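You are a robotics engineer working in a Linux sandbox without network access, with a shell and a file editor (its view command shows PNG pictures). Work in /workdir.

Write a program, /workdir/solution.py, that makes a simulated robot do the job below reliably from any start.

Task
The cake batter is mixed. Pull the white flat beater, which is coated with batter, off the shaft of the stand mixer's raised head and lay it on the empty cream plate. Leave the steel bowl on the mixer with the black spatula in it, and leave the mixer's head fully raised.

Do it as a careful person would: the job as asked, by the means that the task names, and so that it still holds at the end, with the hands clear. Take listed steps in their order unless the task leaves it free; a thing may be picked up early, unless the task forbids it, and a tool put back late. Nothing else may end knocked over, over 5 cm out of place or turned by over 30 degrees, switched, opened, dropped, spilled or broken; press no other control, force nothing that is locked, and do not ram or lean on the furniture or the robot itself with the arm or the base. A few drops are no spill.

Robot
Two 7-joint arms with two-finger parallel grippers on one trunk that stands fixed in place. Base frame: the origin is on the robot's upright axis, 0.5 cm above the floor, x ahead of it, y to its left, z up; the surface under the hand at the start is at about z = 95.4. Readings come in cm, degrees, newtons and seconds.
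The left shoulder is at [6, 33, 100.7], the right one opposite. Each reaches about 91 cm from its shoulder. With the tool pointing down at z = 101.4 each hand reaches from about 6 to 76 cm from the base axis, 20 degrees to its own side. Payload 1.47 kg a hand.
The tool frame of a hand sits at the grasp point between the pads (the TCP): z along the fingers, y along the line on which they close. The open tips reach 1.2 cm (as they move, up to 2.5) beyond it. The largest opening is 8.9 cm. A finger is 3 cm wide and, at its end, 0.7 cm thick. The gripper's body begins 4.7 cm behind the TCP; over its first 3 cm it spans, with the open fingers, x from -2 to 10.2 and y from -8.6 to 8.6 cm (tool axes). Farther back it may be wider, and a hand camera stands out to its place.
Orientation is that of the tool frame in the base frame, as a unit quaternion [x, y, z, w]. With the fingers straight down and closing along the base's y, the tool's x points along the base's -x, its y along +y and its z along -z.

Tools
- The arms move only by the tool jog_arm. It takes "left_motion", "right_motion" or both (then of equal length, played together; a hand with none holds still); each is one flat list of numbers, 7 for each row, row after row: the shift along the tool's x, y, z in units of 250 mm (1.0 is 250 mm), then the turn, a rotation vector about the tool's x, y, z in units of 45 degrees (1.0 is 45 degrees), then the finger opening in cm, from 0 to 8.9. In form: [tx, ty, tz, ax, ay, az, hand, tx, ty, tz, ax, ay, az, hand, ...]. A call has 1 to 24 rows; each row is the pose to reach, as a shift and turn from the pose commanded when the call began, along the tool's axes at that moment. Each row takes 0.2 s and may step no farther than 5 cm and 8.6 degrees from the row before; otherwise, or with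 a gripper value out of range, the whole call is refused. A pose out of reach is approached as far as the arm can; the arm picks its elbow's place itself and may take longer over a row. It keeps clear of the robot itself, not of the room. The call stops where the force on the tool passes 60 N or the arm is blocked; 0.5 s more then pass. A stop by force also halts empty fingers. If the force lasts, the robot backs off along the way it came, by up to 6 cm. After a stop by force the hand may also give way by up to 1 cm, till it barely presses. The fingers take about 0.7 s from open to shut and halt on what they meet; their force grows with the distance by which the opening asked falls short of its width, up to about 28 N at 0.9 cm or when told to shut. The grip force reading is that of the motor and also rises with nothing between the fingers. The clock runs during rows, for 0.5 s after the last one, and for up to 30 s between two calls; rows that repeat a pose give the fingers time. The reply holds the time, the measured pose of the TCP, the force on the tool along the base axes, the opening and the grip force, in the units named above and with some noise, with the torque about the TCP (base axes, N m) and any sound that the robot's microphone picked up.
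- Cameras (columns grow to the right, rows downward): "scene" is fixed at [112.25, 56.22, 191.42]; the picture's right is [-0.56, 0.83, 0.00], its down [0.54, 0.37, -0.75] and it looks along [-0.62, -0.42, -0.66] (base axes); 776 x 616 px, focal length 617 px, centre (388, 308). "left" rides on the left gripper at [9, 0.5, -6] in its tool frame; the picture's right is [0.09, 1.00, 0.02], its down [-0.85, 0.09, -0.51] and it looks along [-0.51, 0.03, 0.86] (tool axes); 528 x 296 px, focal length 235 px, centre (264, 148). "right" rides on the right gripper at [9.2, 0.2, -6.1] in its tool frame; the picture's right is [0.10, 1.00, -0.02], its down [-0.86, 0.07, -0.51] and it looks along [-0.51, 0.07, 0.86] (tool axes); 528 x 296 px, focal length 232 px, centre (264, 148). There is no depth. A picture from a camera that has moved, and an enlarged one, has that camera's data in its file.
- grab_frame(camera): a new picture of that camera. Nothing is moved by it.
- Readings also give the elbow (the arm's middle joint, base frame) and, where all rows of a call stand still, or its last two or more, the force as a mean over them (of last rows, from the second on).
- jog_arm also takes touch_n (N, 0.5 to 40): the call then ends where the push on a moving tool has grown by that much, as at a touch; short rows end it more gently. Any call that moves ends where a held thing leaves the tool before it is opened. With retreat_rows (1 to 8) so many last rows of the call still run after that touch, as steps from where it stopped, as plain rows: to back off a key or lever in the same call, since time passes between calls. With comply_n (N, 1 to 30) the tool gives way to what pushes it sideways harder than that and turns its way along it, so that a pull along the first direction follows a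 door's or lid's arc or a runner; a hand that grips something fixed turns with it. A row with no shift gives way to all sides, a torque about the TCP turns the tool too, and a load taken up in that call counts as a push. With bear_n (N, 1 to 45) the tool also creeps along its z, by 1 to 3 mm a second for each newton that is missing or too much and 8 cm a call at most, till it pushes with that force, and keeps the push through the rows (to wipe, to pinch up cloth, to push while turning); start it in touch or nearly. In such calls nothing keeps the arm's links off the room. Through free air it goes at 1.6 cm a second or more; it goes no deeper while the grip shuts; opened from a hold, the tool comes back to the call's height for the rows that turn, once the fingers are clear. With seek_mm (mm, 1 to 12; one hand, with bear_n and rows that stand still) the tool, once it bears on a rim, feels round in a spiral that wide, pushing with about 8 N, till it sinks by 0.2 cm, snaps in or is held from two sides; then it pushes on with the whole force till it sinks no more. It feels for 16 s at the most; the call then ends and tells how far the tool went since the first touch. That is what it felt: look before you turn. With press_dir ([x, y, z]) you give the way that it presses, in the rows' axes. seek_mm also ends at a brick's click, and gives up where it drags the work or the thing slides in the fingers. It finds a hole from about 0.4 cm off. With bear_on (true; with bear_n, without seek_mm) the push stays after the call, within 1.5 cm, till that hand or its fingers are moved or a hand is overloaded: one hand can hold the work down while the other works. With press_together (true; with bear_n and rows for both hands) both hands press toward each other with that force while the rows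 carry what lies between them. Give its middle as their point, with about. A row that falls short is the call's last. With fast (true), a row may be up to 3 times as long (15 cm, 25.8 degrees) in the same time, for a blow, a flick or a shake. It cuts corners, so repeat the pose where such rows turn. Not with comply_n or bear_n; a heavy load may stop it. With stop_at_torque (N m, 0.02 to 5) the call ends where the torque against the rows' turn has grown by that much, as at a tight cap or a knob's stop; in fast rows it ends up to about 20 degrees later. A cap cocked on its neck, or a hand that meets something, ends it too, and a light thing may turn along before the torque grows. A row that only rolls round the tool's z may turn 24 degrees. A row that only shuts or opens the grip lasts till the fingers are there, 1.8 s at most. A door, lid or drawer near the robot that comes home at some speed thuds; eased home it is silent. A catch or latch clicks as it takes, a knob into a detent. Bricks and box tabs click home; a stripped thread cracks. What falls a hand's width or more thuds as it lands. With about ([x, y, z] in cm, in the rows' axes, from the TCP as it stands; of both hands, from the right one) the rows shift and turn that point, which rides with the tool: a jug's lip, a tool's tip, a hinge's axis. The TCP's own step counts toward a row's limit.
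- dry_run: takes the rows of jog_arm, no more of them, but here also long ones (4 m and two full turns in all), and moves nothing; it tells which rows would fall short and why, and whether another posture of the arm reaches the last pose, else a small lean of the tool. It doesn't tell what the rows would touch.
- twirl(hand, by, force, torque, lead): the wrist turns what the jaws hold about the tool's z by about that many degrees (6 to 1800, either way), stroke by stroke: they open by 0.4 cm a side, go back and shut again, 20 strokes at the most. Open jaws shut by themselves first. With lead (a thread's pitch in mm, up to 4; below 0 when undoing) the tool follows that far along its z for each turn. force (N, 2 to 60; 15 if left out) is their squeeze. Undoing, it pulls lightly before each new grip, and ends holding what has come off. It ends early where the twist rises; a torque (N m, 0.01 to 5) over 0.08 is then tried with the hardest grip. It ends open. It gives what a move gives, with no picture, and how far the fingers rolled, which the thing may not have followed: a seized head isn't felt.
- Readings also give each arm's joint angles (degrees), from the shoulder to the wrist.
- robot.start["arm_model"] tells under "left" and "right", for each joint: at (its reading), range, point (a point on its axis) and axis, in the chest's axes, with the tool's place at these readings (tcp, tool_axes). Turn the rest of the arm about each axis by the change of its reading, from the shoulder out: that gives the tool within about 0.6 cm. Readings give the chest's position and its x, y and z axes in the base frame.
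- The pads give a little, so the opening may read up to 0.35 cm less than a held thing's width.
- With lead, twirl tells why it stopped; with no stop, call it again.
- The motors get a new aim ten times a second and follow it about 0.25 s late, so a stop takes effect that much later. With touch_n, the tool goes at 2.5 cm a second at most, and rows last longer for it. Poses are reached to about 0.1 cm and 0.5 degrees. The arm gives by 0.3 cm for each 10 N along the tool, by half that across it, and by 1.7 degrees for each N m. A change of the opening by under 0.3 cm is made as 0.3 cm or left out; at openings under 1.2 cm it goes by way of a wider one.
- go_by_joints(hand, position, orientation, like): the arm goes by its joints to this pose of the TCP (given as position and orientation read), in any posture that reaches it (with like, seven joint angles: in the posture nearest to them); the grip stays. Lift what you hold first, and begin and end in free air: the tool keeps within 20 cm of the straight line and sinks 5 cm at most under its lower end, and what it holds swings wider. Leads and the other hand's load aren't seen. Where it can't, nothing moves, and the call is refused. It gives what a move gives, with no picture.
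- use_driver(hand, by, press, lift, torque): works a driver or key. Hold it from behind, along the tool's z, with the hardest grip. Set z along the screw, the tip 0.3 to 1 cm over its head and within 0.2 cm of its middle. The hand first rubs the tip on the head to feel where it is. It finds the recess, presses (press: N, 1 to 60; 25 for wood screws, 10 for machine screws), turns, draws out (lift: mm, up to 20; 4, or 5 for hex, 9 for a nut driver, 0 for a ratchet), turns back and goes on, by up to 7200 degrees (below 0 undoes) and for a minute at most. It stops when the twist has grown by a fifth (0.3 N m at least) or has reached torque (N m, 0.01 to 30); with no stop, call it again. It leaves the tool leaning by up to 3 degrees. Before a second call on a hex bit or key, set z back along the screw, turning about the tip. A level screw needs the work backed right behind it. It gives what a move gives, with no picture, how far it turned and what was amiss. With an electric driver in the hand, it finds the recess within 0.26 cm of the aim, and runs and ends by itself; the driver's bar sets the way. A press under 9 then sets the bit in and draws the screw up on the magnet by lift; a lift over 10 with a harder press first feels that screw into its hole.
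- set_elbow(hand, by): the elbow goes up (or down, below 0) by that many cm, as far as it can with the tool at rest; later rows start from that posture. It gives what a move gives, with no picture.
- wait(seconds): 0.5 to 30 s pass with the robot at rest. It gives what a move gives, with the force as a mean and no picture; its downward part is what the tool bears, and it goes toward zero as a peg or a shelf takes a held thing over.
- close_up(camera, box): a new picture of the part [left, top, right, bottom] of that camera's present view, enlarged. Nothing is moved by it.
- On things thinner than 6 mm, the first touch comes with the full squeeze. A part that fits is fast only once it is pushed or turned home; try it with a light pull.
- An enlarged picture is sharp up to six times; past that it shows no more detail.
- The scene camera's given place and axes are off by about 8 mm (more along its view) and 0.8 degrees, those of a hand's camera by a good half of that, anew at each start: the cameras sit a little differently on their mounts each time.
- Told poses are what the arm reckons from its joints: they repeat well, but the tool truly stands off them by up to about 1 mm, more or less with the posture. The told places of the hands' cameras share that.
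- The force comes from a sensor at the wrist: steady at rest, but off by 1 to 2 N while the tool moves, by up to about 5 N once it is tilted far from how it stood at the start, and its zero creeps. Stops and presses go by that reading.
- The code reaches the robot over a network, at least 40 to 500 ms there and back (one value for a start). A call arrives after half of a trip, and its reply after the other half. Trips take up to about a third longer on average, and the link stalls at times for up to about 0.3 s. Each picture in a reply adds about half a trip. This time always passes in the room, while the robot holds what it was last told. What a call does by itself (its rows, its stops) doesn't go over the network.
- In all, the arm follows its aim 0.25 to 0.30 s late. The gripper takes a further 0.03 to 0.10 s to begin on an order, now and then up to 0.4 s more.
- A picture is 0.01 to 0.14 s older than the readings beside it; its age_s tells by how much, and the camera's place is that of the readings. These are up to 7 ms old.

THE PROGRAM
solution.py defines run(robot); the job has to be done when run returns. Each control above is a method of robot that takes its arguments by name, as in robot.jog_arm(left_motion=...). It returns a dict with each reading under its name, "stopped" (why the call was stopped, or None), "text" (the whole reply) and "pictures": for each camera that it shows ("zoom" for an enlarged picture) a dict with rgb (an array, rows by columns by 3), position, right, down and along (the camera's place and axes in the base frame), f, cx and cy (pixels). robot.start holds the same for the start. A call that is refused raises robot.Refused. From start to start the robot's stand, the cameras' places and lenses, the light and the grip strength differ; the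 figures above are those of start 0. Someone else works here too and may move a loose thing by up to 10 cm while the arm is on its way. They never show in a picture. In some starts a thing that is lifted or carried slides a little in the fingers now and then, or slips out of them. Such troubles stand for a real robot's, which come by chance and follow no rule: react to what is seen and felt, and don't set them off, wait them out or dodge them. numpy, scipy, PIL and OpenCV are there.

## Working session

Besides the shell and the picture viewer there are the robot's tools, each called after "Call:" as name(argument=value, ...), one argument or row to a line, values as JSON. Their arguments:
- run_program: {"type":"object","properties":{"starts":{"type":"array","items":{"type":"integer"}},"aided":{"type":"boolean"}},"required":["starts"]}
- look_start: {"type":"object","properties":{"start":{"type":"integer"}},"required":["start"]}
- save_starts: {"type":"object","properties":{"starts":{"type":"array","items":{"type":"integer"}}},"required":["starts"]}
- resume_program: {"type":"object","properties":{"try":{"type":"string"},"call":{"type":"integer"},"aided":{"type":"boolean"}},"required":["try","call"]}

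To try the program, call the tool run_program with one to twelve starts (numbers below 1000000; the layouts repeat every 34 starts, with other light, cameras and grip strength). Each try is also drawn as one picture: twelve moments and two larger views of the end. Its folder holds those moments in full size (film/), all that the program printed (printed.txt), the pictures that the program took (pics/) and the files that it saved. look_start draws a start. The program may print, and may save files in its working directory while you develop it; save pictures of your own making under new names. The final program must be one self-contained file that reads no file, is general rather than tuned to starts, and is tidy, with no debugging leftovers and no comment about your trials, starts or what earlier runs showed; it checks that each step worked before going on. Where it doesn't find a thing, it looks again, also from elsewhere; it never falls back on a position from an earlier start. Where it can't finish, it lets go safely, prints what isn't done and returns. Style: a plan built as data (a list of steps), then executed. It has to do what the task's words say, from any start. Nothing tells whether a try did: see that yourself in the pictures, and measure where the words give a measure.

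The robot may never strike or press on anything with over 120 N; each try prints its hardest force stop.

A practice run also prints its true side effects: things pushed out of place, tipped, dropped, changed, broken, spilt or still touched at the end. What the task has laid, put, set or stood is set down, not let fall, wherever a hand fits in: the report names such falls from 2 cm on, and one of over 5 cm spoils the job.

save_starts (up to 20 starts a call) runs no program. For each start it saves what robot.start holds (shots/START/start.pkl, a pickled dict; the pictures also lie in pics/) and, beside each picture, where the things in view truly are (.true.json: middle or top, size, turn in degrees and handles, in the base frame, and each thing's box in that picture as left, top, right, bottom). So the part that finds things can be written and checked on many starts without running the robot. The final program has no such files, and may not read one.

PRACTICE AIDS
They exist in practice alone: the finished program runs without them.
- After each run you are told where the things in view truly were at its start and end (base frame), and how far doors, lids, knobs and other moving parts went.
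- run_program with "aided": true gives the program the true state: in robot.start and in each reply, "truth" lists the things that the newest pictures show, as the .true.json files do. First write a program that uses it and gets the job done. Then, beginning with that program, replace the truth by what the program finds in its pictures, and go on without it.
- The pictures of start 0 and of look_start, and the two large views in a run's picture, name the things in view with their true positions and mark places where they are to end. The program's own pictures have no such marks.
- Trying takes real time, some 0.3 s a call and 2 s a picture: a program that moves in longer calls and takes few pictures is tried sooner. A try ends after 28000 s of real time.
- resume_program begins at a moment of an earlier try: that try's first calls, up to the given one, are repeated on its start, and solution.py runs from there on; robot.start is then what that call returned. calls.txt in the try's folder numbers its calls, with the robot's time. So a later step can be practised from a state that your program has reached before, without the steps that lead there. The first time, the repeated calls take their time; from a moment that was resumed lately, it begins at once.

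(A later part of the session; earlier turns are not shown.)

Call:
run_program(
  starts=[20,21,22,23,24,25,26,27,28,29,30,31],
  aided=false,
)

```text
start 20: the program ran to its end; ended at 174 s after 109 calls; force stops 0; side effects: none; picture: runs/048_start20/film.png
truly, at the start (base frame, cm): flat beater middle [50.5, 14.4, 112.9], turned 57.0 degrees; cream side plate middle [57.7, -18.0, 88.0], turned 138.0 degrees; mixer gear hub middle [49.4, 21.4, 119.2], turned to -0.0 degrees (shut 0.0, open 360.0); beater shaft middle [49.6, 20.5, 116.9], turned to -0.0 degrees (shut 0.0, open 360.0); mixer head middle [47.9, 31.0, 115.8], turned to 57.0 degrees (shut 0.0, open 57.0); mixer speed dial middle [54.5, 32.7, 117.5], turned to 0.0 degrees (shut 0.0, open 180.0); rubber spatula middle [49.0, 7.1, 101.6], turned -102.0 degrees; steel mixing bowl middle [50.7, 13.1, 97.3], turned 91.0 degrees; stand mixer middle [49.3, 21.9, 96.9], turned 99.0 degrees
truly, at the end (base frame, cm): flat beater middle [58.0, -18.0, 88.3], turned -11.0 degrees; cream side plate middle [57.7, -18.0, 88.0], turned 137.0 degrees; mixer gear hub middle [49.4, 21.4, 119.2], turned to 1.2 degrees (shut 0.0, open 360.0); beater shaft middle [49.5, 20.5, 116.9], turned to 2.9 degrees (shut 0.0, open 360.0); plastic chopping board middle [52.3, -23.3, 86.5], turned 92.0 degrees; mixer head middle [47.9, 31.0, 115.8], turned to 57.0 degrees (shut 0.0, open 57.0); wire whisk middle [46.4, -41.1, 88.7], turned 44.0 degrees; mixer speed dial middle [54.4, 32.7, 117.5], turned to 0.0 degrees (shut 0.0, open 180.0); rubber spatula middle [49.0, 7.1, 101.6], turned -102.0 degrees; vanilla bottle middle [48.6, -59.8, 93.9], turned 119.0 degrees; steel mixing bowl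 middle [50.7, 13.2, 97.3], turned 91.0 degrees
truly, parts that move: mixer gear hub turns from 0 (shut) to 360 (open) degrees: -0 at the start, -0 to 1.2 on the way, 1.2 at the end; beater shaft turns from 0 (shut) to 360 (open) degrees: -0 at the start, -0 to 2.9 on the way, 2.9 at the end; mixer head turns from 0 (shut) to 57 (open) degrees: 57 at the start, 57 to 57 on the way, 57 at the end; mixer speed dial turns from 0 (shut) to 180 (open) degrees: 0 at the start, 0 to 0 on the way, 0 at the end
done: the beater lies on the plate

start 21: the program ran to its end; ended at 165 s after 112 calls; force stops 0; side effects: none; picture: runs/048_start21/film.png
truly, at the start (base frame, cm): flat beater middle [61.5, 26.0, 128.8], turned 61.0 degrees; cream side plate middle [75.3, -9.0, 100.6], turned 157.0 degrees; mixer head middle [57.3, 44.6, 132.2], turned to 57.0 degrees (shut 0.0, open 57.0); beater shaft middle [60.0, 32.8, 133.4], turned to -0.0 degrees (shut 0.0, open 360.0); mixer gear hub middle [59.7, 33.8, 136.0], turned to -0.0 degrees (shut 0.0, open 360.0); stand mixer middle [59.5, 34.3, 110.7], turned 103.0 degrees; rubber spatula middle [60.4, 17.6, 116.1], turned -98.0 degrees; steel mixing bowl middle [61.9, 24.6, 111.1], turned 95.0 degrees; striped dish cloth middle [40.6, 55.4, 98.6], its own corners [[48.8, 48.4, 98.4], [48.8, 49.1, 98.6], [48.5, 49.1, 98.8], [48.1, 48.6, 99.0]], 26% lying open; mixer speed dial middle [64.5, 47.1, 134.1], turned to 0.0 degrees (shut 0.0, open 180.0); ring biscuit middle [53.7, 65.6, 116.8], turned -140.0 degrees; ring biscuit middle [50.0, 68.0, 113.3], turned -110.0 degrees; ring biscuit middle [53.9, 68.5, 117.6], turned 97.0 degrees; ring biscuit middle [57.1, 68.0, 113.1], turned -61.0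 degrees; plastic chopping board middle [66.6, -16.6, 98.9], turned 96.0 degrees; ring biscuit middle [50.6, 71.8, 109.3], turned -117.0 degrees
truly, at the end (base frame, cm): flat beater middle [75.6, -8.8, 100.9], turned 16.0 degrees; cream side plate middle [75.3, -9.0, 100.6], turned 157.0 degrees; mixer gear hub middle [59.7, 33.8, 136.0], turned to 0.2 degrees (shut 0.0, open 360.0); beater shaft middle [60.0, 32.8, 133.4], turned to 0.6 degrees (shut 0.0, open 360.0); mixer head middle [57.3, 44.6, 132.2], turned to 57.0 degrees (shut 0.0, open 57.0); plastic chopping board middle [66.6, -16.6, 98.9], turned 96.0 degrees; mixer speed dial middle [64.5, 47.1, 134.1], turned to 0.0 degrees (shut 0.0, open 180.0); wire whisk middle [71.7, -36.3, 101.2], turned 89.0 degrees
truly, parts that move: mixer head turns from 0 (shut) to 57 (open) degrees: 57 at the start, 57 to 57 on the way, 57 at the end; beater shaft turns from 0 (shut) to 360 (open) degrees: -0 at the start, -0 to 6 on the way, 0.6 at the end; mixer gear hub turns from 0 (shut) to 360 (open) degrees: -0 at the start, -0 to 2.5 on the way, 0.2 at the end; mixer speed dial turns from 0 (shut) to 180 (open) degrees: 0 at the start, 0 to 0 on the way, 0 at the end
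done: the beater lies on the plate

start 22: the program ran to its end; ended at 173 s after 113 calls; force stops 0; side effects: none; picture: runs/048_start22/film.png
truly, at the start (base frame, cm): flat beater middle [51.5, 10.8, 111.8], turned 56.0 degrees; cream side plate middle [61.2, -23.6, 87.4], turned 71.0 degrees; glass jar lid middle [49.2, 55.6, 116.7], turned 89.0 degrees; ring biscuit middle [41.5, 56.1, 100.2], turned -4.0 degrees; ring biscuit middle [42.4, 52.1, 100.8], turned 17.0 degrees; ring biscuit middle [43.6, 58.5, 100.5], turned 93.0 degrees; ring biscuit middle [42.3, 60.2, 100.1], turned -124.0 degrees; ring biscuit middle [47.6, 54.3, 101.5], turned 111.0 degrees; ring biscuit middle [50.0, 58.2, 102.5], turned 93.0 degrees; ring biscuit middle [46.2, 53.5, 100.6], turned 85.0 degrees; ring biscuit middle [43.4, 57.1, 99.5], turned 140.0 degrees; ring biscuit middle [47.6, 58.0, 100.7], turned 86.0 degrees; ring biscuit middle [46.2, 62.0, 100.4], turned -96.0 degrees; ring biscuit middle [49.8, 58.4, 101.2], turned 74.0 degrees; ring biscuit middle [49.0, 50.4, 101.6], turned 85.0 degrees; ring biscuit middle [44.9, 49.5, 100.2], turned 54.0 degrees
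truly, at the end (base frame, cm): flat beater middle [61.4, -23.7, 87.6], turned -28.0 degrees; cream side plate middle [61.1, -23.5, 87.4], turned 70.0 degrees; mixer gear hub middle [50.6, 17.7, 118.0], turned to 0.7 degrees (shut 0.0, open 360.0); beater shaft middle [50.7, 16.8, 115.8], turned to 1.7 degrees (shut 0.0, open 360.0); plastic chopping board middle [52.5, -26.4, 85.9], turned 91.0 degrees; mixer head middle [49.3, 27.2, 114.8], turned to 57.0 degrees (shut 0.0, open 57.0); wire whisk middle [49.7, -41.9, 87.9], turned 84.0 degrees; mixer speed dial middle [55.8, 28.8, 116.4], turned to 0.0 degrees (shut 0.0, open 180.0); rubber spatula middle [49.9, 3.6, 100.7], turned -103.0 degrees; steel mixing bowl middle [51.7, 9.5, 96.4], turned 90.0 degrees
truly, parts that move: mixer head turns from 0 (shut) to 57 (open) degrees: 57 at the start, 57 to 57 on the way, 57 at the end; mixer speed dial turns from 0 (shut) to 180 (open) degrees: 0 at the start, 0 to 0 on the way, 0 at the end; mixer gear hub turns from 0 (shut) to 360 (open) degrees: 0 at the start, -0.1 to 0.7 on the way, 0.7 at the end; beater shaft turns from 0 (shut) to 360 (open) degrees: 0 at the start, -0.3 to 1.7 on the way, 1.7 at the end
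done: the beater lies on the plate

start 23: the program ran to its end; ended at 136 s after 109 calls; force stops 0; side effects: none; picture: runs/048_start23/film.png
truly, at the start (base frame, cm): flat beater middle [51.2, 15.9, 113.1], turned 62.0 degrees; cream side plate middle [62.3, -15.8, 88.5], turned 51.0 degrees; mixer gear hub middle [49.6, 22.7, 119.4], turned to 0.0 degrees (shut 0.0, open 360.0); beater shaft middle [49.8, 21.8, 117.1], turned to 0.0 degrees (shut 0.0, open 360.0); mixer head middle [47.3, 32.1, 116.1], turned to 57.0 degrees (shut 0.0, open 57.0); mixer speed dial middle [53.6, 34.3, 117.7], turned to 0.0 degrees (shut 0.0, open 180.0); rubber spatula middle [50.4, 8.5, 102.0], turned -97.0 degrees; steel mixing bowl middle [51.5, 14.6, 97.6], turned 96.0 degrees; stand mixer middle [49.4, 23.1, 97.3], turned 104.0 degrees; plastic chopping board middle [56.2, -21.3, 87.0], turned 97.0 degrees; ring biscuit middle [44.2, 51.7, 100.8], turned -139.0 degrees
truly, at the end (base frame, cm): flat beater middle [62.4, -16.1, 88.7], turned -14.0 degrees; cream side plate middle [62.1, -16.0, 88.5], turned 49.0 degrees; mixer gear hub middle [49.5, 22.7, 119.4], turned to 0.4 degrees (shut 0.0, open 360.0); beater shaft middle [49.8, 21.8, 117.1], turned to 1.0 degrees (shut 0.0, open 360.0); plastic chopping board middle [56.2, -21.3, 87.0], turned 97.0 degrees; mixer head middle [47.2, 32.1, 116.1], turned to 57.0 degrees (shut 0.0, open 57.0); wire whisk middle [56.8, -36.3, 89.2], turned 81.0 degrees; mixer speed dial middle [53.6, 34.3, 117.7], turned to 0.0 degrees (shut 0.0, open 180.0); rubber spatula middle [50.4, 8.6, 101.9], turned -97.0 degrees; vanilla bottle cap middle [53.1, -58.9, 104.1], turned 144.0 degrees;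 steel mixing bowl middle [51.5, 14.6, 97.6], turned 96.0 degrees; glass mixing bowl middle [71.5, -49.4, 91.2], turned 60.0 degrees; vanilla bottle middle [53.1, -58.9, 95.5], turned 144.0 degrees; small prep bowl middle [71.7, -49.0, 90.7], turned 60.0 degrees; deep prep bowl middle [71.8, -48.9, 90.3], turned 60.0 degrees
truly, parts that move: mixer gear hub turns from 0 (shut) to 360 (open) degrees: 0 at the start, -0.1 to 0.6 on the way, 0.4 at the end; beater shaft turns from 0 (shut) to 360 (open) degrees: 0 at the start, -0.2 to 1.3 on the way, 1 at the end; mixer head turns from 0 (shut) to 57 (open) degrees: 57 at the start, 57 to 57 on the way, 57 at the end; mixer speed dial turns from 0 (shut) to 180 (open) degrees: 0 at the start, 0 to 0 on the way, 0 at the end
done: the beater lies on the plate

start 24: the program ran to its end; ended at 188 s after 114 calls; force stops 0; side effects: none; picture: runs/048_start24/film.png
truly, at the start (base frame, cm): flat beater middle [53.4, 13.9, 115.9], turned 53.0 degrees; cream side plate middle [62.1, -21.8, 90.5], turned -22.0 degrees; glass jar lid middle [53.2, 60.3, 123.2], turned 86.0 degrees; ring biscuit middle [45.5, 56.8, 105.5], turned 14.0 degrees; ring biscuit middle [44.7, 61.3, 104.9], turned -7.0 degrees; ring biscuit middle [48.1, 53.9, 104.9], turned 51.0 degrees; ring biscuit middle [46.9, 58.0, 103.6], turned 74.0 degrees; ring biscuit middle [45.0, 57.4, 101.9], turned -143.0 degrees; ring biscuit middle [49.8, 58.2, 105.3], turned 82.0 degrees; ring biscuit middle [47.2, 63.9, 105.3], turned 91.0 degrees; ring biscuit middle [46.9, 62.3, 104.1], turned 137.0 degrees; ring biscuit middle [45.9, 65.8, 104.7], turned -127.0 degrees; ring biscuit middle [51.4, 59.0, 106.4], turned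 108.0 degrees; ring biscuit middle [52.7, 54.6, 106.5], turned 82.0 degrees; ring biscuit middle [50.1, 54.2, 103.7], turned 116.0 degrees; ring biscuit middle [47.4, 60.0, 102.5], turned 52.0 degrees
truly, at the end (base frame, cm): flat beater middle [62.5, -21.8, 90.7], turned -15.0 degrees; cream side plate middle [62.2, -21.8, 90.5], turned -22.0 degrees; mixer gear hub middle [52.8, 21.1, 122.3], turned to 1.7 degrees (shut 0.0, open 360.0); beater shaft middle [52.9, 20.2, 120.0], turned to 4.1 degrees (shut 0.0, open 360.0); plastic chopping board middle [52.5, -24.7, 88.9], turned 88.0 degrees; mixer head middle [52.0, 31.0, 118.9], turned to 57.0 degrees (shut 0.0, open 57.0); wire whisk middle [48.7, -41.7, 91.2], turned 109.0 degrees; mixer speed dial middle [58.8, 32.3, 120.6], turned to 0.0 degrees (shut 0.0, open 180.0); rubber spatula middle [51.4, 6.6, 104.3], turned -106.0 degrees; steel mixing bowl middle [53.5, 12.6, 99.9], turned 87.0 degrees; glass mixing bowl middle [67.0, -61.5, 93.3], turned 108.0 degrees; small prep bowl middle [66.9, -61.1, 92.8], turned 108.0 degrees
truly, parts that move: mixer head turns from 0 (shut) to 57 (open) degrees: 57 at the start, 57 to 57 on the way, 57 at the end; mixer gear hub turns from 0 (shut) to 360 (open) degrees: 0 at the start, -0.3 to 1.7 on the way, 1.7 at the end; beater shaft turns from 0 (shut) to 360 (open) degrees: 0 at the start, -0.8 to 4.2 on the way, 4.1 at the end; mixer speed dial turns from 0 (shut) to 180 (open) degrees: 0 at the start, 0 to 0 on the way, 0 at the end
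done: the beater lies on the plate

start 25: the program ran to its end; ended at 154 s after 109 calls; force stops 0; side effects: none; picture: runs/048_start25/film.png
truly, at the start (base frame, cm): flat beater middle [69.2, 15.8, 125.2], turned 51.0 degrees; cream side plate middle [76.3, -22.9, 97.9], turned -33.0 degrees; mixer head middle [68.4, 34.2, 128.4], turned to 57.0 degrees (shut 0.0, open 57.0); striped dish cloth middle [54.4, 47.4, 96.0], its own corners [[61.0, 39.3, 95.8], [61.2, 39.9, 96.0], [60.9, 40.0, 96.1], [60.3, 39.6, 96.3]], 26% lying open; beater shaft middle [68.9, 22.5, 129.6], turned to -0.0 degrees (shut 0.0, open 360.0); mixer gear hub middle [68.8, 23.5, 132.1], turned to -0.0 degrees (shut 0.0, open 360.0); stand mixer middle [68.7, 24.0, 107.7], turned 92.0 degrees; ring biscuit middle [62.5, 62.2, 114.0], turned 12.0 degrees; rubber spatula middle [66.6, 8.0, 112.8], turned -108.0 degrees; mixer speed dial middle [75.7, 35.3, 130.2], turned to 0.0 degrees (shut 0.0, open 180.0); ring biscuit middle [62.1, 62.7, 110.2], turned -146.0 degrees; steel mixing bowl middle [69.2, 14.4, 108.1], turned 84.0 degrees
truly, at the end (base frame, cm): flat beater middle [76.4, -22.8, 98.2], turned 0.0 degrees; cream side plate middle [76.3, -22.8, 97.9], turned -33.0 degrees; mixer gear hub middle [68.8, 23.5, 132.1], turned to 1.9 degrees (shut 0.0, open 360.0); beater shaft middle [68.8, 22.5, 129.6], turned to 4.7 degrees (shut 0.0, open 360.0); mixer head middle [68.4, 34.2, 128.4], turned to 57.0 degrees (shut 0.0, open 57.0); mixer speed dial middle [75.7, 35.3, 130.2], turned to 0.0 degrees (shut 0.0, open 180.0); wire whisk middle [64.3, -48.3, 98.5], turned 22.0 degrees; plastic chopping board middle [66.5, -25.6, 96.3], turned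 86.0 degrees; vanilla bottle cap middle [50.0, -72.7, 114.0], turned 175.0 degrees; rubber spatula middle [66.6, 8.0, 112.8], turned -108.0 degrees
truly, parts that move: mixer head turns from 0 (shut) to 57 (open) degrees: 57 at the start, 57 to 57 on the way, 57 at the end; beater shaft turns from 0 (shut) to 360 (open) degrees: -0 at the start, -0.1 to 6.4 on the way, 4.7 at the end; mixer gear hub turns from 0 (shut) to 360 (open) degrees: -0 at the start, -0 to 2.7 on the way, 1.9 at the end; mixer speed dial turns from 0 (shut) to 180 (open) degrees: 0 at the start, 0 to 0 on the way, 0 at the end
done: the beater lies on the plate

start 26: the program ran to its end; ended at 191 s after 124 calls; force stops 0; side effects: none; picture: runs/048_start26/film.png
truly, at the start (base frame, cm): flat beater middle [56.0, 7.4, 112.9], turned 52.0 degrees; cream side plate middle [63.8, -26.9, 88.0], turned 52.0 degrees; glass jar lid middle [56.6, 52.8, 120.6], turned 85.0 degrees; ring biscuit middle [48.9, 49.5, 103.0], turned 13.0 degrees; ring biscuit middle [48.2, 54.0, 102.4], turned -8.0 degrees; ring biscuit middle [50.8, 56.5, 102.8], turned 89.0 degrees; ring biscuit middle [51.4, 46.5, 102.4], turned 50.0 degrees; ring biscuit middle [49.5, 58.4, 102.2], turned -128.0 degrees; ring biscuit middle [50.3, 50.7, 101.1], turned 73.0 degrees; ring biscuit middle [50.4, 54.9, 101.6], turned 136.0 degrees; ring biscuit middle [48.4, 50.0, 99.5], turned -144.0 degrees; ring biscuit middle [53.2, 50.8, 102.8], turned 81.0 degrees; ring biscuit middle [54.8, 51.5, 103.8], turned 107.0 degrees; ring biscuit middle [50.9, 52.6, 100.0], turned 51.0 degrees; ring biscuit middle [48.8, 55.5, 98.7], turned 169.0 degrees; ring biscuit middle [56.0, 47.1, 104.0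], turned 81.0 degrees
truly, at the end (base frame, cm): flat beater middle [64.4, -26.9, 88.5], turned -40.0 degrees; cream side plate middle [63.8, -26.9, 88.0], turned 52.0 degrees; mixer gear hub middle [55.5, 14.5, 119.2], turned to 0.5 degrees (shut 0.0, open 360.0); beater shaft middle [55.6, 13.6, 116.9], turned to 1.2 degrees (shut 0.0, open 360.0); mixer head middle [54.9, 24.2, 115.9], turned to 57.0 degrees (shut 0.0, open 57.0); mixer speed dial middle [61.6, 25.3, 117.5], turned to 0.0 degrees (shut 0.0, open 180.0); plastic chopping board middle [54.2, -30.3, 86.6], turned 87.0 degrees; vanilla bottle cap middle [41.0, -63.8, 103.6], turned 139.0 degrees; wire whisk middle [46.6, -47.1, 88.6], turned 93.0 degrees; rubber spatula middle [53.8, 0.3, 101.6], turned -107.0 degrees; vanilla bottle middle [41.0, -63.8, 95.0], turned 139.0 degrees; steel mixing bowl middle [56.0, 6.2, 97.3], turned 85.0 degrees
truly, parts that move: mixer head turns from 0 (shut) to 57 (open) degrees: 57 at the start, 57 to 57 on the way, 57 at the end; mixer speed dial turns from 0 (shut) to 180 (open) degrees: 0 at the start, 0 to 0 on the way, 0 at the end; mixer gear hub turns from 0 (shut) to 360 (open) degrees: 0 at the start, -0.1 to 0.5 on the way, 0.5 at the end; beater shaft turns from 0 (shut) to 360 (open) degrees: 0 at the start, -0.1 to 1.2 on the way, 1.2 at the end
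done: the beater lies on the plate

start 27: the program ran to its end; ended at 153 s after 111 calls; force stops 0; side effects: none; picture: runs/048_start27/film.png
truly, at the start (base frame, cm): flat beater middle [60.1, 9.7, 113.3], turned 56.0 degrees; cream side plate middle [68.5, -22.3, 88.6], turned 3.0 degrees; glass jar lid middle [57.7, 54.8, 117.0], turned 90.0 degrees; ring biscuit middle [51.1, 51.4, 101.6], turned 17.0 degrees; ring biscuit middle [50.2, 55.2, 101.0], turned -4.0 degrees; ring biscuit middle [51.0, 59.2, 100.9], turned -124.0 degrees; ring biscuit middle [52.3, 57.6, 101.4], turned 94.0 degrees; ring biscuit middle [52.1, 56.2, 100.4], turned 141.0 degrees; ring biscuit middle [52.3, 52.5, 99.9], turned 77.0 degrees; ring biscuit middle [50.7, 51.8, 98.5], turned -140.0 degrees; ring biscuit middle [53.5, 48.9, 101.0], turned 54.0 degrees; ring biscuit middle [54.8, 52.8, 101.4], turned 86.0 degrees; ring biscuit middle [50.6, 56.6, 97.8], turned 173.0 degrees; ring biscuit middle [56.2, 53.5, 102.3], turned 112.0 degrees; ring biscuit middle [55.3, 49.3, 100.0], turned 120.0 degrees; ring biscuit middle [57.5, 49.8, 102.4], turned 86.0 degrees
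truly, at the end (base frame, cm): flat beater middle [68.8, -22.4, 88.9], turned -13.0 degrees; cream side plate middle [68.5, -22.3, 88.6], turned 3.0 degrees; mixer gear hub middle [59.1, 16.7, 119.5], turned to 0.8 degrees (shut 0.0, open 360.0); beater shaft middle [59.2, 15.8, 117.2], turned to 1.8 degrees (shut 0.0, open 360.0); mixer head middle [57.8, 26.2, 116.2], turned to 57.0 degrees (shut 0.0, open 57.0); mixer speed dial middle [64.3, 27.8, 117.8], turned to 0.0 degrees (shut 0.0, open 180.0); rubber spatula middle [58.5, 2.6, 102.1], turned -103.0 degrees; plastic chopping board middle [61.3, -27.6, 87.2], turned 91.0 degrees; wire whisk middle [60.4, -43.4, 89.3], turned 75.0 degrees; steel mixing bowl middle [60.3, 8.5, 97.8], turned 90.0 degrees
truly, parts that move: mixer gear hub turns from 0 (shut) to 360 (open) degrees: -0 at the start, -0.3 to 1 on the way, 0.8 at the end; mixer head turns from 0 (shut) to 57 (open) degrees: 57 at the start, 57 to 57 on the way, 57 at the end; beater shaft turns from 0 (shut) to 360 (open) degrees: -0 at the start, -0.7 to 2.5 on the way, 1.8 at the end; mixer speed dial turns from 0 (shut) to 180 (open) degrees: 0 at the start, 0 to 0 on the way, 0 at the end
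done: the beater lies on the plate

start 28: the program ran to its end; ended at 161 s after 107 calls; force stops 0; side effects: none; picture: runs/048_start28/film.png
truly, at the start (base frame, cm): flat beater middle [60.8, 2.3, 114.0], turned 50.0 degrees; cream side plate middle [65.3, -31.3, 89.0], turned 43.0 degrees; glass jar lid middle [63.3, 48.1, 120.4], turned 83.0 degrees; ring biscuit middle [55.2, 49.5, 102.8], turned -10.0 degrees; ring biscuit middle [56.5, 53.7, 102.6], turned -130.0 degrees; ring biscuit middle [55.6, 45.1, 103.4], turned 11.0 degrees; ring biscuit middle [57.7, 51.8, 103.1], turned 87.0 degrees; ring biscuit middle [57.3, 50.3, 102.0], turned 134.0 degrees; ring biscuit middle [57.1, 46.2, 101.5], turned 71.0 degrees; ring biscuit middle [59.9, 46.2, 103.2], turned 79.0 degrees; ring biscuit middle [60.8, 55.2, 103.0], turned -102.0 degrees; ring biscuit middle [55.3, 45.6, 99.9], turned -146.0 degrees; ring biscuit middle [55.8, 50.9, 99.2], turned 167.0 degrees; ring biscuit middle [61.5, 46.9, 104.2], turned 105.0 degrees; ring biscuit middle [58.0, 42.2, 102.8], turned 48.0 degrees; ring biscuit middle [61.9, 50.8, 103.3], turned 79.0 degrees
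truly, at the end (base frame, cm): flat beater middle [65.5, -31.3, 89.2], turned -11.0 degrees; cream side plate middle [65.3, -31.2, 89.0], turned 42.0 degrees; mixer gear hub middle [60.6, 9.4, 120.4], turned to 1.4 degrees (shut 0.0, open 360.0); beater shaft middle [60.6, 8.5, 118.1], turned to 3.4 degrees (shut 0.0, open 360.0); plastic chopping board middle [57.7, -35.7, 87.5], turned 85.0 degrees; mixer head middle [60.4, 19.2, 117.0], turned to 57.0 degrees (shut 0.0, open 57.0); mixer speed dial middle [67.1, 20.1, 118.7], turned to 0.0 degrees (shut 0.0, open 180.0); wire whisk middle [52.1, -53.6, 89.4], turned 60.0 degrees; rubber spatula middle [58.3, -4.8, 102.7], turned -109.0 degrees; steel mixing bowl middle [60.8, 1.0, 98.3], turned 83.0 degrees
truly, parts that move: mixer head turns from 0 (shut) to 57 (open) degrees: 57 at the start, 57 to 57 on the way, 57 at the end; mixer gear hub turns from 0 (shut) to 360 (open) degrees: 0 at the start, -0.2 to 1.4 on the way, 1.4 at the end; beater shaft turns from 0 (shut) to 360 (open) degrees: 0 at the start, -0.6 to 3.4 on the way, 3.4 at the end; mixer speed dial turns from 0 (shut) to 180 (open) degrees: 0 at the start, 0 to 0 on the way, 0 at the end
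done: the beater lies on the plate

start 29: the program ran to its end; ended at 177 s after 118 calls; force stops 0; side effects: none; picture: runs/048_start29/film.png
truly, at the start (base frame, cm): flat beater middle [65.5, 19.9, 128.2], turned 63.0 degrees; cream side plate middle [79.9, -17.9, 100.2], turned -85.0 degrees; mixer head middle [60.7, 38.3, 131.6], turned to 57.0 degrees (shut 0.0, open 57.0); striped dish cloth middle [43.9, 48.6, 98.2], its own corners [[52.2, 41.8, 98.0], [52.2, 42.5, 98.2], [51.9, 42.5, 98.4], [51.5, 42.0, 98.6]], 26% lying open; beater shaft middle [63.7, 26.7, 132.8], turned to -0.0 degrees (shut 0.0, open 360.0); mixer gear hub middle [63.5, 27.7, 135.3], turned to -0.0 degrees (shut 0.0, open 360.0); stand mixer middle [63.3, 28.2, 110.3], turned 104.0 degrees; ring biscuit middle [52.3, 62.6, 115.8], turned 61.0 degrees; ring biscuit middle [48.9, 65.2, 116.4], turned 24.0 degrees; ring biscuit middle [56.8, 59.8, 115.2], turned -138.0 degrees; ring biscuit middle [53.2, 61.9, 112.0], turned -108.0 degrees; mixer speed dial middle [67.9, 40.9, 133.4], turned to 0.0 degrees (shut 0.0, open 180.0); ring biscuit middle [48.4, 65.7, 112.6], turned -134.0 degrees; ring biscuit middle [54.4, 63.3, 114.5], turned 126.0 degrees; ring biscuit middle [56.9, 62.5, 116.0], turned 98.0 degrees; steel mixing bowl middle [65.8, 18.5, 110.6], turned 96.0 degrees
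truly, at the end (base frame, cm): flat beater middle [80.1, -17.8, 100.5], turned 20.0 degrees; cream side plate middle [79.7, -18.0, 100.2], turned -87.0 degrees; mixer gear hub middle [63.5, 27.7, 135.3], turned to -1.3 degrees (shut 0.0, open 360.0); beater shaft middle [63.8, 26.7, 132.8], turned to -3.1 degrees (shut 0.0, open 360.0); mixer head middle [60.7, 38.3, 131.6], turned to 57.0 degrees (shut 0.0, open 57.0); mixer speed dial middle [67.8, 40.9, 133.4], turned to 0.0 degrees (shut 0.0, open 180.0); plastic chopping board middle [71.6, -22.2, 98.5], turned 98.0 degrees; wire whisk middle [72.7, -40.3, 101.0], turned 82.0 degrees; rubber spatula middle [64.6, 11.6, 115.5], turned -96.0 degrees
truly, parts that move: mixer head turns from 0 (shut) to 57 (open) degrees: 57 at the start, 57 to 57 on the way, 57 at the end; beater shaft turns from 0 (shut) to 360 (open) degrees: -0 at the start, -3.1 to 2.4 on the way, -3.1 at the end; mixer gear hub turns from 0 (shut) to 360 (open) degrees: -0 at the start, -1.3 to 1 on the way, -1.3 at the end; mixer speed dial turns from 0 (shut) to 180 (open) degrees: 0 at the start, 0 to 0 on the way, 0 at the end
done: the beater lies on the plate

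start 30: the program ran to its end; ended at 148 s after 114 calls; force stops 0; side effects: none; picture: runs/048_start30/film.png
truly, at the start (base frame, cm): flat beater middle [60.4, 9.5, 111.3], turned 52.0 degrees; cream side plate middle [66.7, -22.8, 87.1], turned -105.0 degrees; glass jar lid middle [61.2, 53.9, 118.1], turned 85.0 degrees; ring biscuit middle [53.1, 55.0, 100.7], turned -8.0 degrees; ring biscuit middle [53.8, 50.7, 101.3], turned 13.0 degrees; ring biscuit middle [54.3, 59.2, 100.6], turned -128.0 degrees; ring biscuit middle [55.6, 57.4, 101.1], turned 89.0 degrees; ring biscuit middle [55.2, 55.9, 100.0], turned 136.0 degrees; ring biscuit middle [55.1, 51.8, 99.5], turned 73.0 degrees; ring biscuit middle [53.4, 51.2, 97.9], turned -145.0 degrees; ring biscuit middle [57.9, 51.9, 101.1], turned 81.0 degrees; ring biscuit middle [53.7, 56.4, 97.2], turned 169.0 degrees; ring biscuit middle [56.2, 47.9, 100.7], turned 50.0 degrees; ring biscuit middle [59.5, 52.6, 102.1], turned 107.0 degrees; ring biscuit middle [58.5, 60.8, 100.9], turned -100.0 degrees; ring biscuit middle [59.7, 56.5, 101.3], turned 81.0 degrees
truly, at the end (base frame, cm): flat beater middle [66.8, -22.9, 87.4], turned -27.0 degrees; cream side plate middle [66.5, -22.8, 87.1], turned -106.0 degrees; mixer gear hub middle [60.0, 16.4, 117.5], turned to 0.5 degrees (shut 0.0, open 360.0); beater shaft middle [60.0, 15.5, 115.2], turned to 1.3 degrees (shut 0.0, open 360.0); plastic chopping board middle [58.7, -27.3, 85.6], turned 87.0 degrees; mixer head middle [59.4, 25.9, 114.2], turned to 57.0 degrees (shut 0.0, open 57.0); wire whisk middle [52.9, -41.5, 87.8], turned 79.0 degrees; mixer speed dial middle [65.9, 27.0, 115.8], turned to 0.0 degrees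 (shut 0.0, open 180.0); rubber spatula middle [58.3, 2.6, 100.3], turned -107.0 degrees; steel mixing bowl middle [60.5, 8.3, 96.1], turned 85.0 degrees; glass mixing bowl middle [66.3, -58.6, 89.7], turned 36.0 degrees; small prep bowl middle [66.6, -58.3, 89.3], turned 36.0 degrees; deep prep bowl middle [66.7, -58.3, 88.8], turned 36.0 degrees
truly, parts that move: mixer head turns from 0 (shut) to 57 (open) degrees: 57 at the start, 57 to 57 on the way, 57 at the end; mixer gear hub turns from 0 (shut) to 360 (open) degrees: 0 at the start, -0.3 to 0.6 on the way, 0.5 at the end; mixer speed dial turns from 0 (shut) to 180 (open) degrees: 0 at the start, 0 to 0 on the way, 0 at the end; beater shaft turns from 0 (shut) to 360 (open) degrees: 0 at the start, -0.7 to 1.3 on the way, 1.3 at the end
done: the beater lies on the plate

start 31: the program ran to its end; ended at 153 s after 117 calls; force stops 0; side effects: none; picture: runs/048_start31/film.png
truly, at the start (base frame, cm): flat beater middle [65.8, 18.5, 123.9], turned 50.0 degrees; cream side plate middle [70.2, -17.2, 96.8], turned 140.0 degrees; ring biscuit middle [59.4, 64.5, 113.3], turned 11.0 degrees; ring biscuit middle [58.9, 69.5, 112.6], turned -10.0 degrees; ring biscuit middle [62.1, 61.1, 112.7], turned 48.0 degrees; mixer head middle [65.3, 36.8, 127.1], turned to 57.0 degrees (shut 0.0, open 57.0); ring biscuit middle [59.0, 65.1, 109.4], turned -147.0 degrees; ring biscuit middle [61.1, 65.7, 111.2], turned 71.0 degrees; glass jar lid middle [68.1, 67.9, 132.6], turned 83.0 degrees; ring biscuit middle [61.3, 70.4, 111.8], turned 134.0 degrees; ring biscuit middle [64.4, 61.4, 111.3], turned 113.0 degrees; ring biscuit middle [64.2, 65.8, 113.1], turned 79.0 degrees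; ring biscuit middle [62.9, 60.3, 108.8], turned -121.0 degrees; ring biscuit middle [61.8, 72.1, 113.0], turned 87.0 degrees
truly, at the end (base frame, cm): flat beater middle [70.6, -17.2, 97.1], turned 3.0 degrees; cream side plate middle [70.2, -17.2, 96.8], turned 140.0 degrees; mixer gear hub middle [65.6, 26.2, 130.7], turned to -5.1 degrees (shut 0.0, open 360.0); beater shaft middle [65.7, 25.2, 128.2], turned to -12.3 degrees (shut 0.0, open 360.0); mixer head middle [65.3, 36.8, 127.1], turned to 57.0 degrees (shut 0.0, open 57.0); wire whisk middle [59.8, -38.5, 97.5], turned 69.0 degrees; mixer speed dial middle [72.6, 37.8, 128.9], turned to 0.0 degrees (shut 0.0, open 180.0); plastic chopping board middle [62.5, -22.5, 95.2], turned 85.0 degrees; rubber spatula middle [63.2, 10.9, 111.6], turned -109.0 degrees
truly, parts that move: mixer head turns from 0 (shut) to 57 (open) degrees: 57 at the start, 57 to 57 on the way, 57 at the end; mixer gear hub turns from 0 (shut) to 360 (open) degrees: -0 at the start, -5.1 to 1 on the way, -5.1 at the end; beater shaft turns from 0 (shut) to 360 (open) degrees: -0 at the start, -12.3 to 2.4 on the way, -12.3 at the end; mixer speed dial turns from 0 (shut) to 180 (open) degrees: 0 at the start, 0 to 0 on the way, 0 at the end
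done: the beater lies on the plate
```

View /workdir/runs/048_start26/film.png

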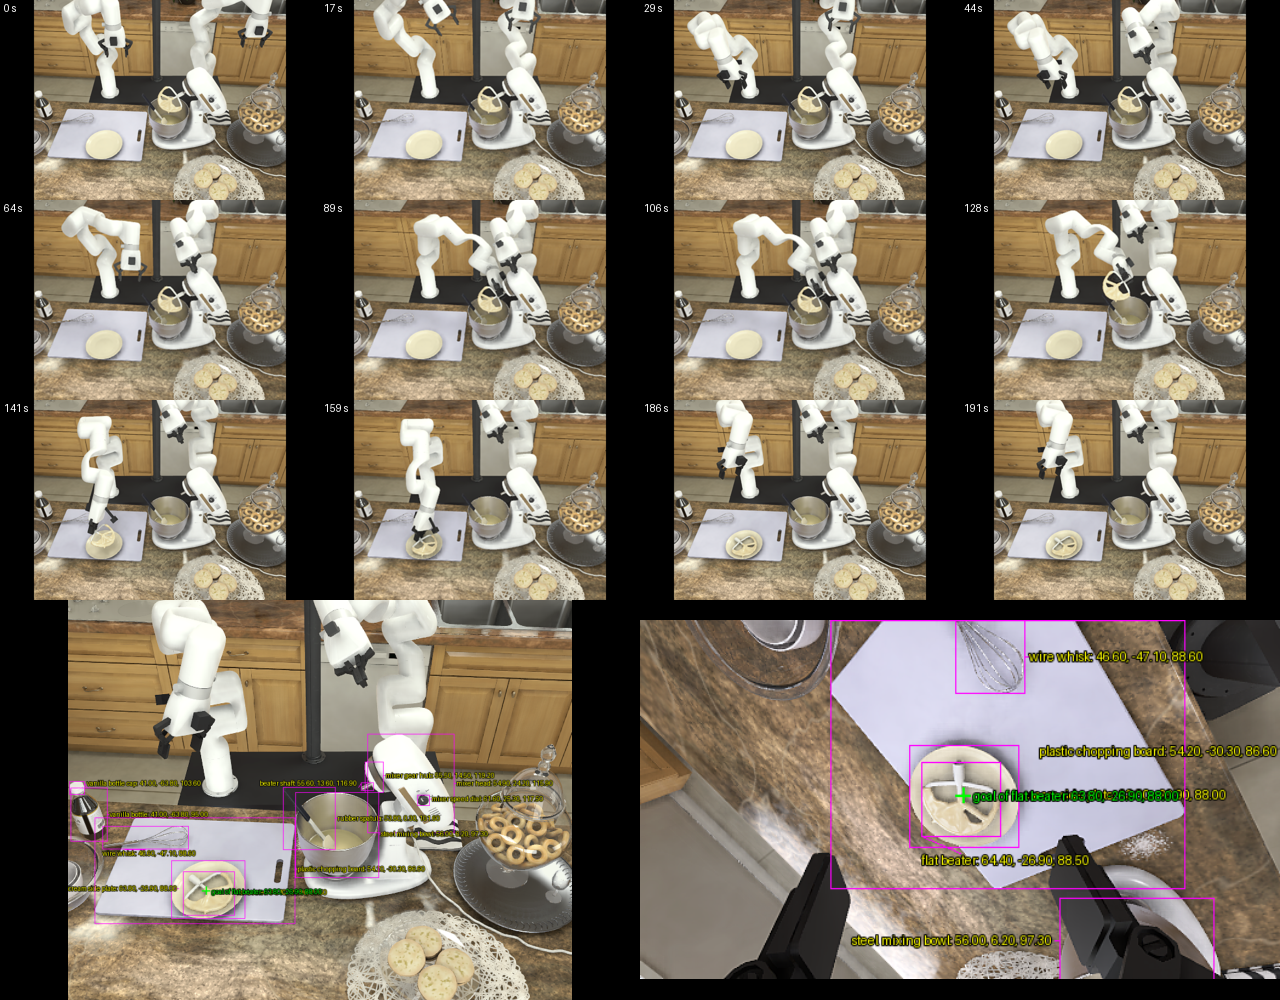

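View /workdir/runs/048_start31/film.png

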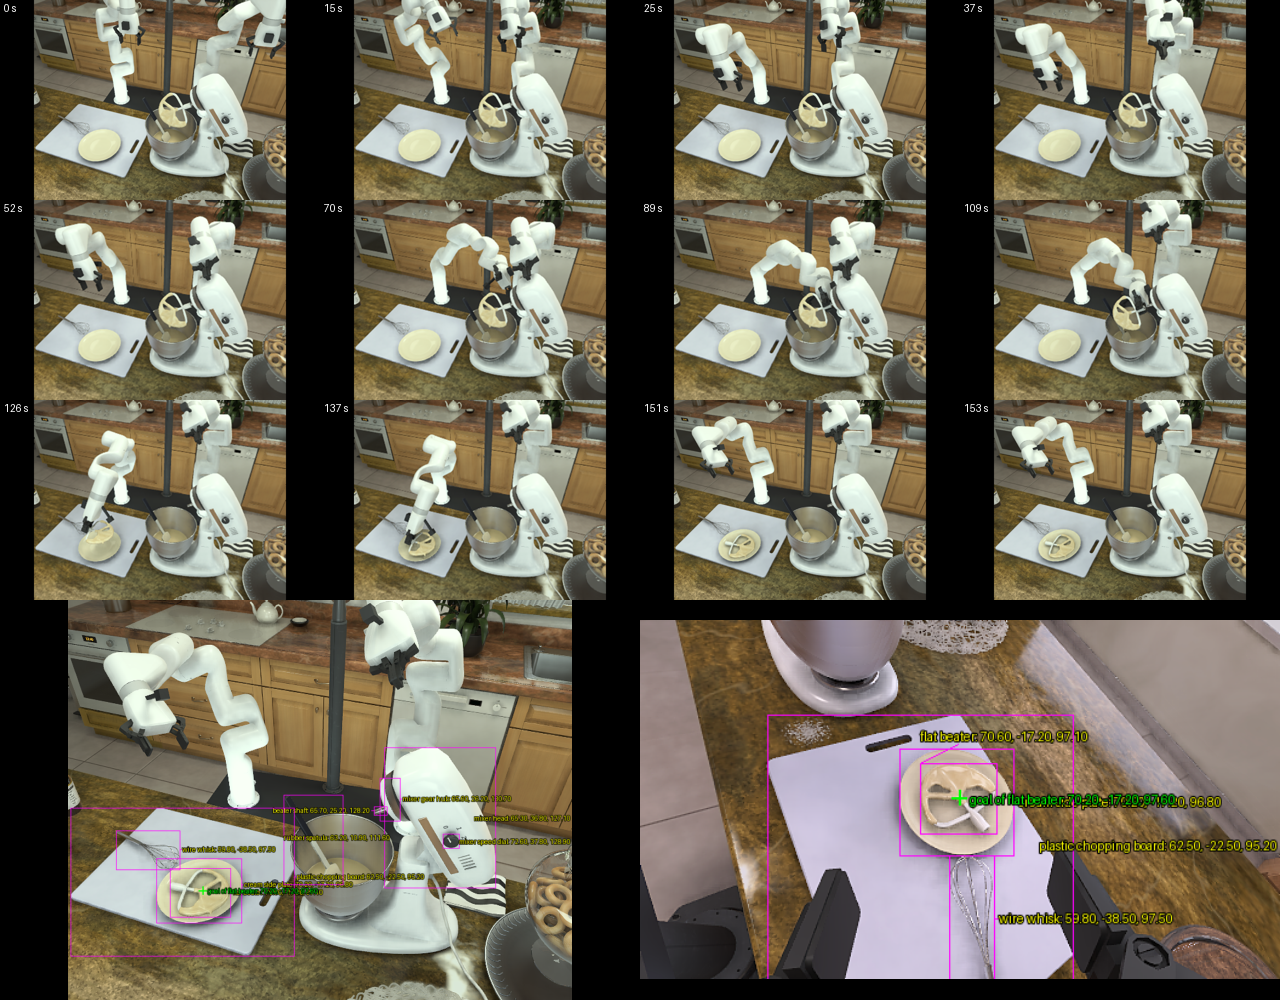

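```bash
cd /workdir; cp solution.py solution_048.py; ls runs/048_start26 runs/048_start26/film; cat runs/048_start*/printed.txt | sort | uniq -c; cut -c1-110 runs/048_start26/calls.txt | tail -50
```

```text
runs/048_start26:
calls.txt
film
film.png
pics
printed.txt
solution.py

runs/048_start26/film:
00_0s.png
01_17s.png
02_29s.png
03_44s.png
04_64s.png
05_89s.png
06_106s.png
07_128s.png
08_141s.png
09_159s.png
10_186s.png
11_191s.png
     12 done: the beater lies on the plate
75 122.0 s grab_frame
76 122.5 s close_up
77 128.4 s go_by_joints
78 129.7 s go_by_joints
79 131.0 s go_by_joints
80 132.6 s go_by_joints
81 134.3 s go_by_joints
82 135.8 s go_by_joints
83 137.2 s wait
84 137.5 s grab_frame
85 138.0 s grab_frame
86 138.5 s close_up
87 140.4 s grab_frame
88 141.0 s grab_frame
89 141.5 s grab_frame
90 144.2 s go_by_joints
91 145.5 s go_by_joints
92 146.9 s wait
93 147.3 s grab_frame
94 147.8 s grab_frame
95 148.3 s close_up
96 150.4 s grab_frame
97 150.9 s grab_frame
98 151.4 s grab_frame
99 156.2 s jog_arm
100 159.4 s jog_arm
101 159.8 s grab_frame
102 160.3 s grab_frame
103 160.8 s grab_frame
104 163.9 s jog_arm
105 165.5 s jog_arm
106 168.4 s jog_arm
107 170.6 s jog_arm
108 172.6 s go_by_joints
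109 174.1 s go_by_joints
110 175.6 s go_by_joints
111 177.2 s go_by_joints
112 178.6 s go_by_joints
113 180.1 s go_by_joints
114 181.6 s go_by_joints
115 183.1 s go_by_joints
116 184.4 s wait
117 184.7 s grab_frame
118 185.2 s close_up
119 185.8 s grab_frame
120 186.3 s close_up
121 187.9 s grab_frame
122 188.4 s grab_frame
123 188.9 s grab_frame
124 190.3 s grab_frame
```

```bash
cd /workdir && ls runs/048_start26/pics | grep png | tr '\n' ' '; echo; cat dev/slips.py | head -40; python - <<'EOF'
import json,glob
f=sorted(glob.glob('/workdir/runs/048_start26/pics/*right.json'))
print(f[-1]); print(open(f[-1]).read()[:600])
EOF
```

```text
000_left.png 000_right.png 000_scene.png 003_right.png 008_left.png 009_left.png 010_right.png 011_scene.png 012_left.png 014_zoom.png 015_right.png 016_zoom.png 017_scene.png 018_zoom.png 022_right.png 023_left.png 024_right.png 025_scene.png 026_scene.png 038_scene.png 039_zoom.png 058_right.png 059_right.png 063_right.png 091_right.png 092_scene.png 093_zoom.png 103_right.png 104_scene.png 105_zoom.png 106_left.png 107_right.png 108_scene.png 112_right.png 113_scene.png 114_zoom.png 115_left.png 116_right.png 117_scene.png 121_left.png 122_right.png 123_scene.png 139_right.png 140_zoom.png 141_scene.png 142_zoom.png 143_left.png 144_right.png 145_scene.png 146_scene.png 
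import sys,pickle,glob,numpy as np
from scipy.spatial.transform import Rotation
np.set_printoptions(precision=1,suppress=True,linewidth=200)
for d in sorted(glob.glob('/workdir/runs/'+sys.argv[1]+'*')):
    try: C=pickle.load(open(d+'/calls.pkl','rb'))
    except Exception: continue
    h=[('left' if 'left_motion' in a else 'right') for st,c,a,r in C if st=='grip the sleeve']
    if not h: print(d[-12:],'no grip'); continue
    h=h[0]; out=[]; last=None; pk=0; gf=0; F0=None
    for st,c,a,r in C:
        if st=='grip the sleeve': F0=np.array(r[h+'_contact_force']); gf=r[h+'_grip_force']
        if st.startswith('pull'): pk=max(pk,np.linalg.norm(r[h+'_contact_force']-F0))
        b=[t for t in r.get('truth') or [] if t['name']=='flat beater']
        if b and st.split()[0] in('grip','pull','let','lift','make','carry','line','lay') and h+'_position' in r and r[h+'_grip_force']>10:
            p=Rotation.from_quat(r[h+'_orientation']).inv().apply(np.subtract(b[0]['centre'],r[h+'_position']))
            if last is None or np.linalg.norm(p-last)>0.35: out.append(f"{st.split()[0]}{p}"); last=p
    print(d.split('/')[-1],'grip %.0f pull %.0f'%(gf,pk),*out)
/workdir/runs/048_start26/pics/144_right.json
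{"position": [41.86, -35.45, 128.62], "right": [-0.7102, 0.6547, -0.2589], "down": [0.5123, 0.7327, 0.4479], "along": [0.4829, 0.1855, -0.8558], "f": 235.5, "cx": 264.0, "cy": 148.0, "age_s": 0.027}
```

```bash
cd /workdir && cat > dev/inhand.py <<'EOF'
import sys,glob,os
from PIL import Image, ImageDraw
runs=sorted(glob.glob('/workdir/runs/'+sys.argv[1]+'_*'))
W,H=264,148
sheet=Image.new('RGB',(W*6,H*((len(runs)+1)//2)))
for k,d in enumerate(runs):
    P=sorted(glob.glob(d+'/pics/*.png')); N=[os.path.basename(p)[4:-4] for p in P]
    first=[i for i in range(15,len(N)-2) if N[i] in('left','right') and N[i+1]=='scene' and N[i+2]=='zoom'][0]
    h=N[first]
    trip=[i for i in range(first,len(N)-2) if N[i:i+3]==['left','right','scene']]
    down=trip[-2]+(h=='right')
    end=[i for i in range(len(N)-1) if N[i]==h and N[i+1]=='zoom'][-1]+1
    for j,i in enumerate((first,down,end)):
        im=Image.open(P[i]).convert('RGB').resize((W,H)); ImageDraw.Draw(im).text((3,3),d.split('start')[-1]+' '+h+' '+('lifted','on plate','end')[j],fill=(255,0,0))
        sheet.paste(im,((k%2*3+j)*W,k//2*H))
sheet.save('/tmp/inhand_%s.png'%sys.argv[1])
EOF
python dev/inhand.py 048
```

```text
(no output)
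```

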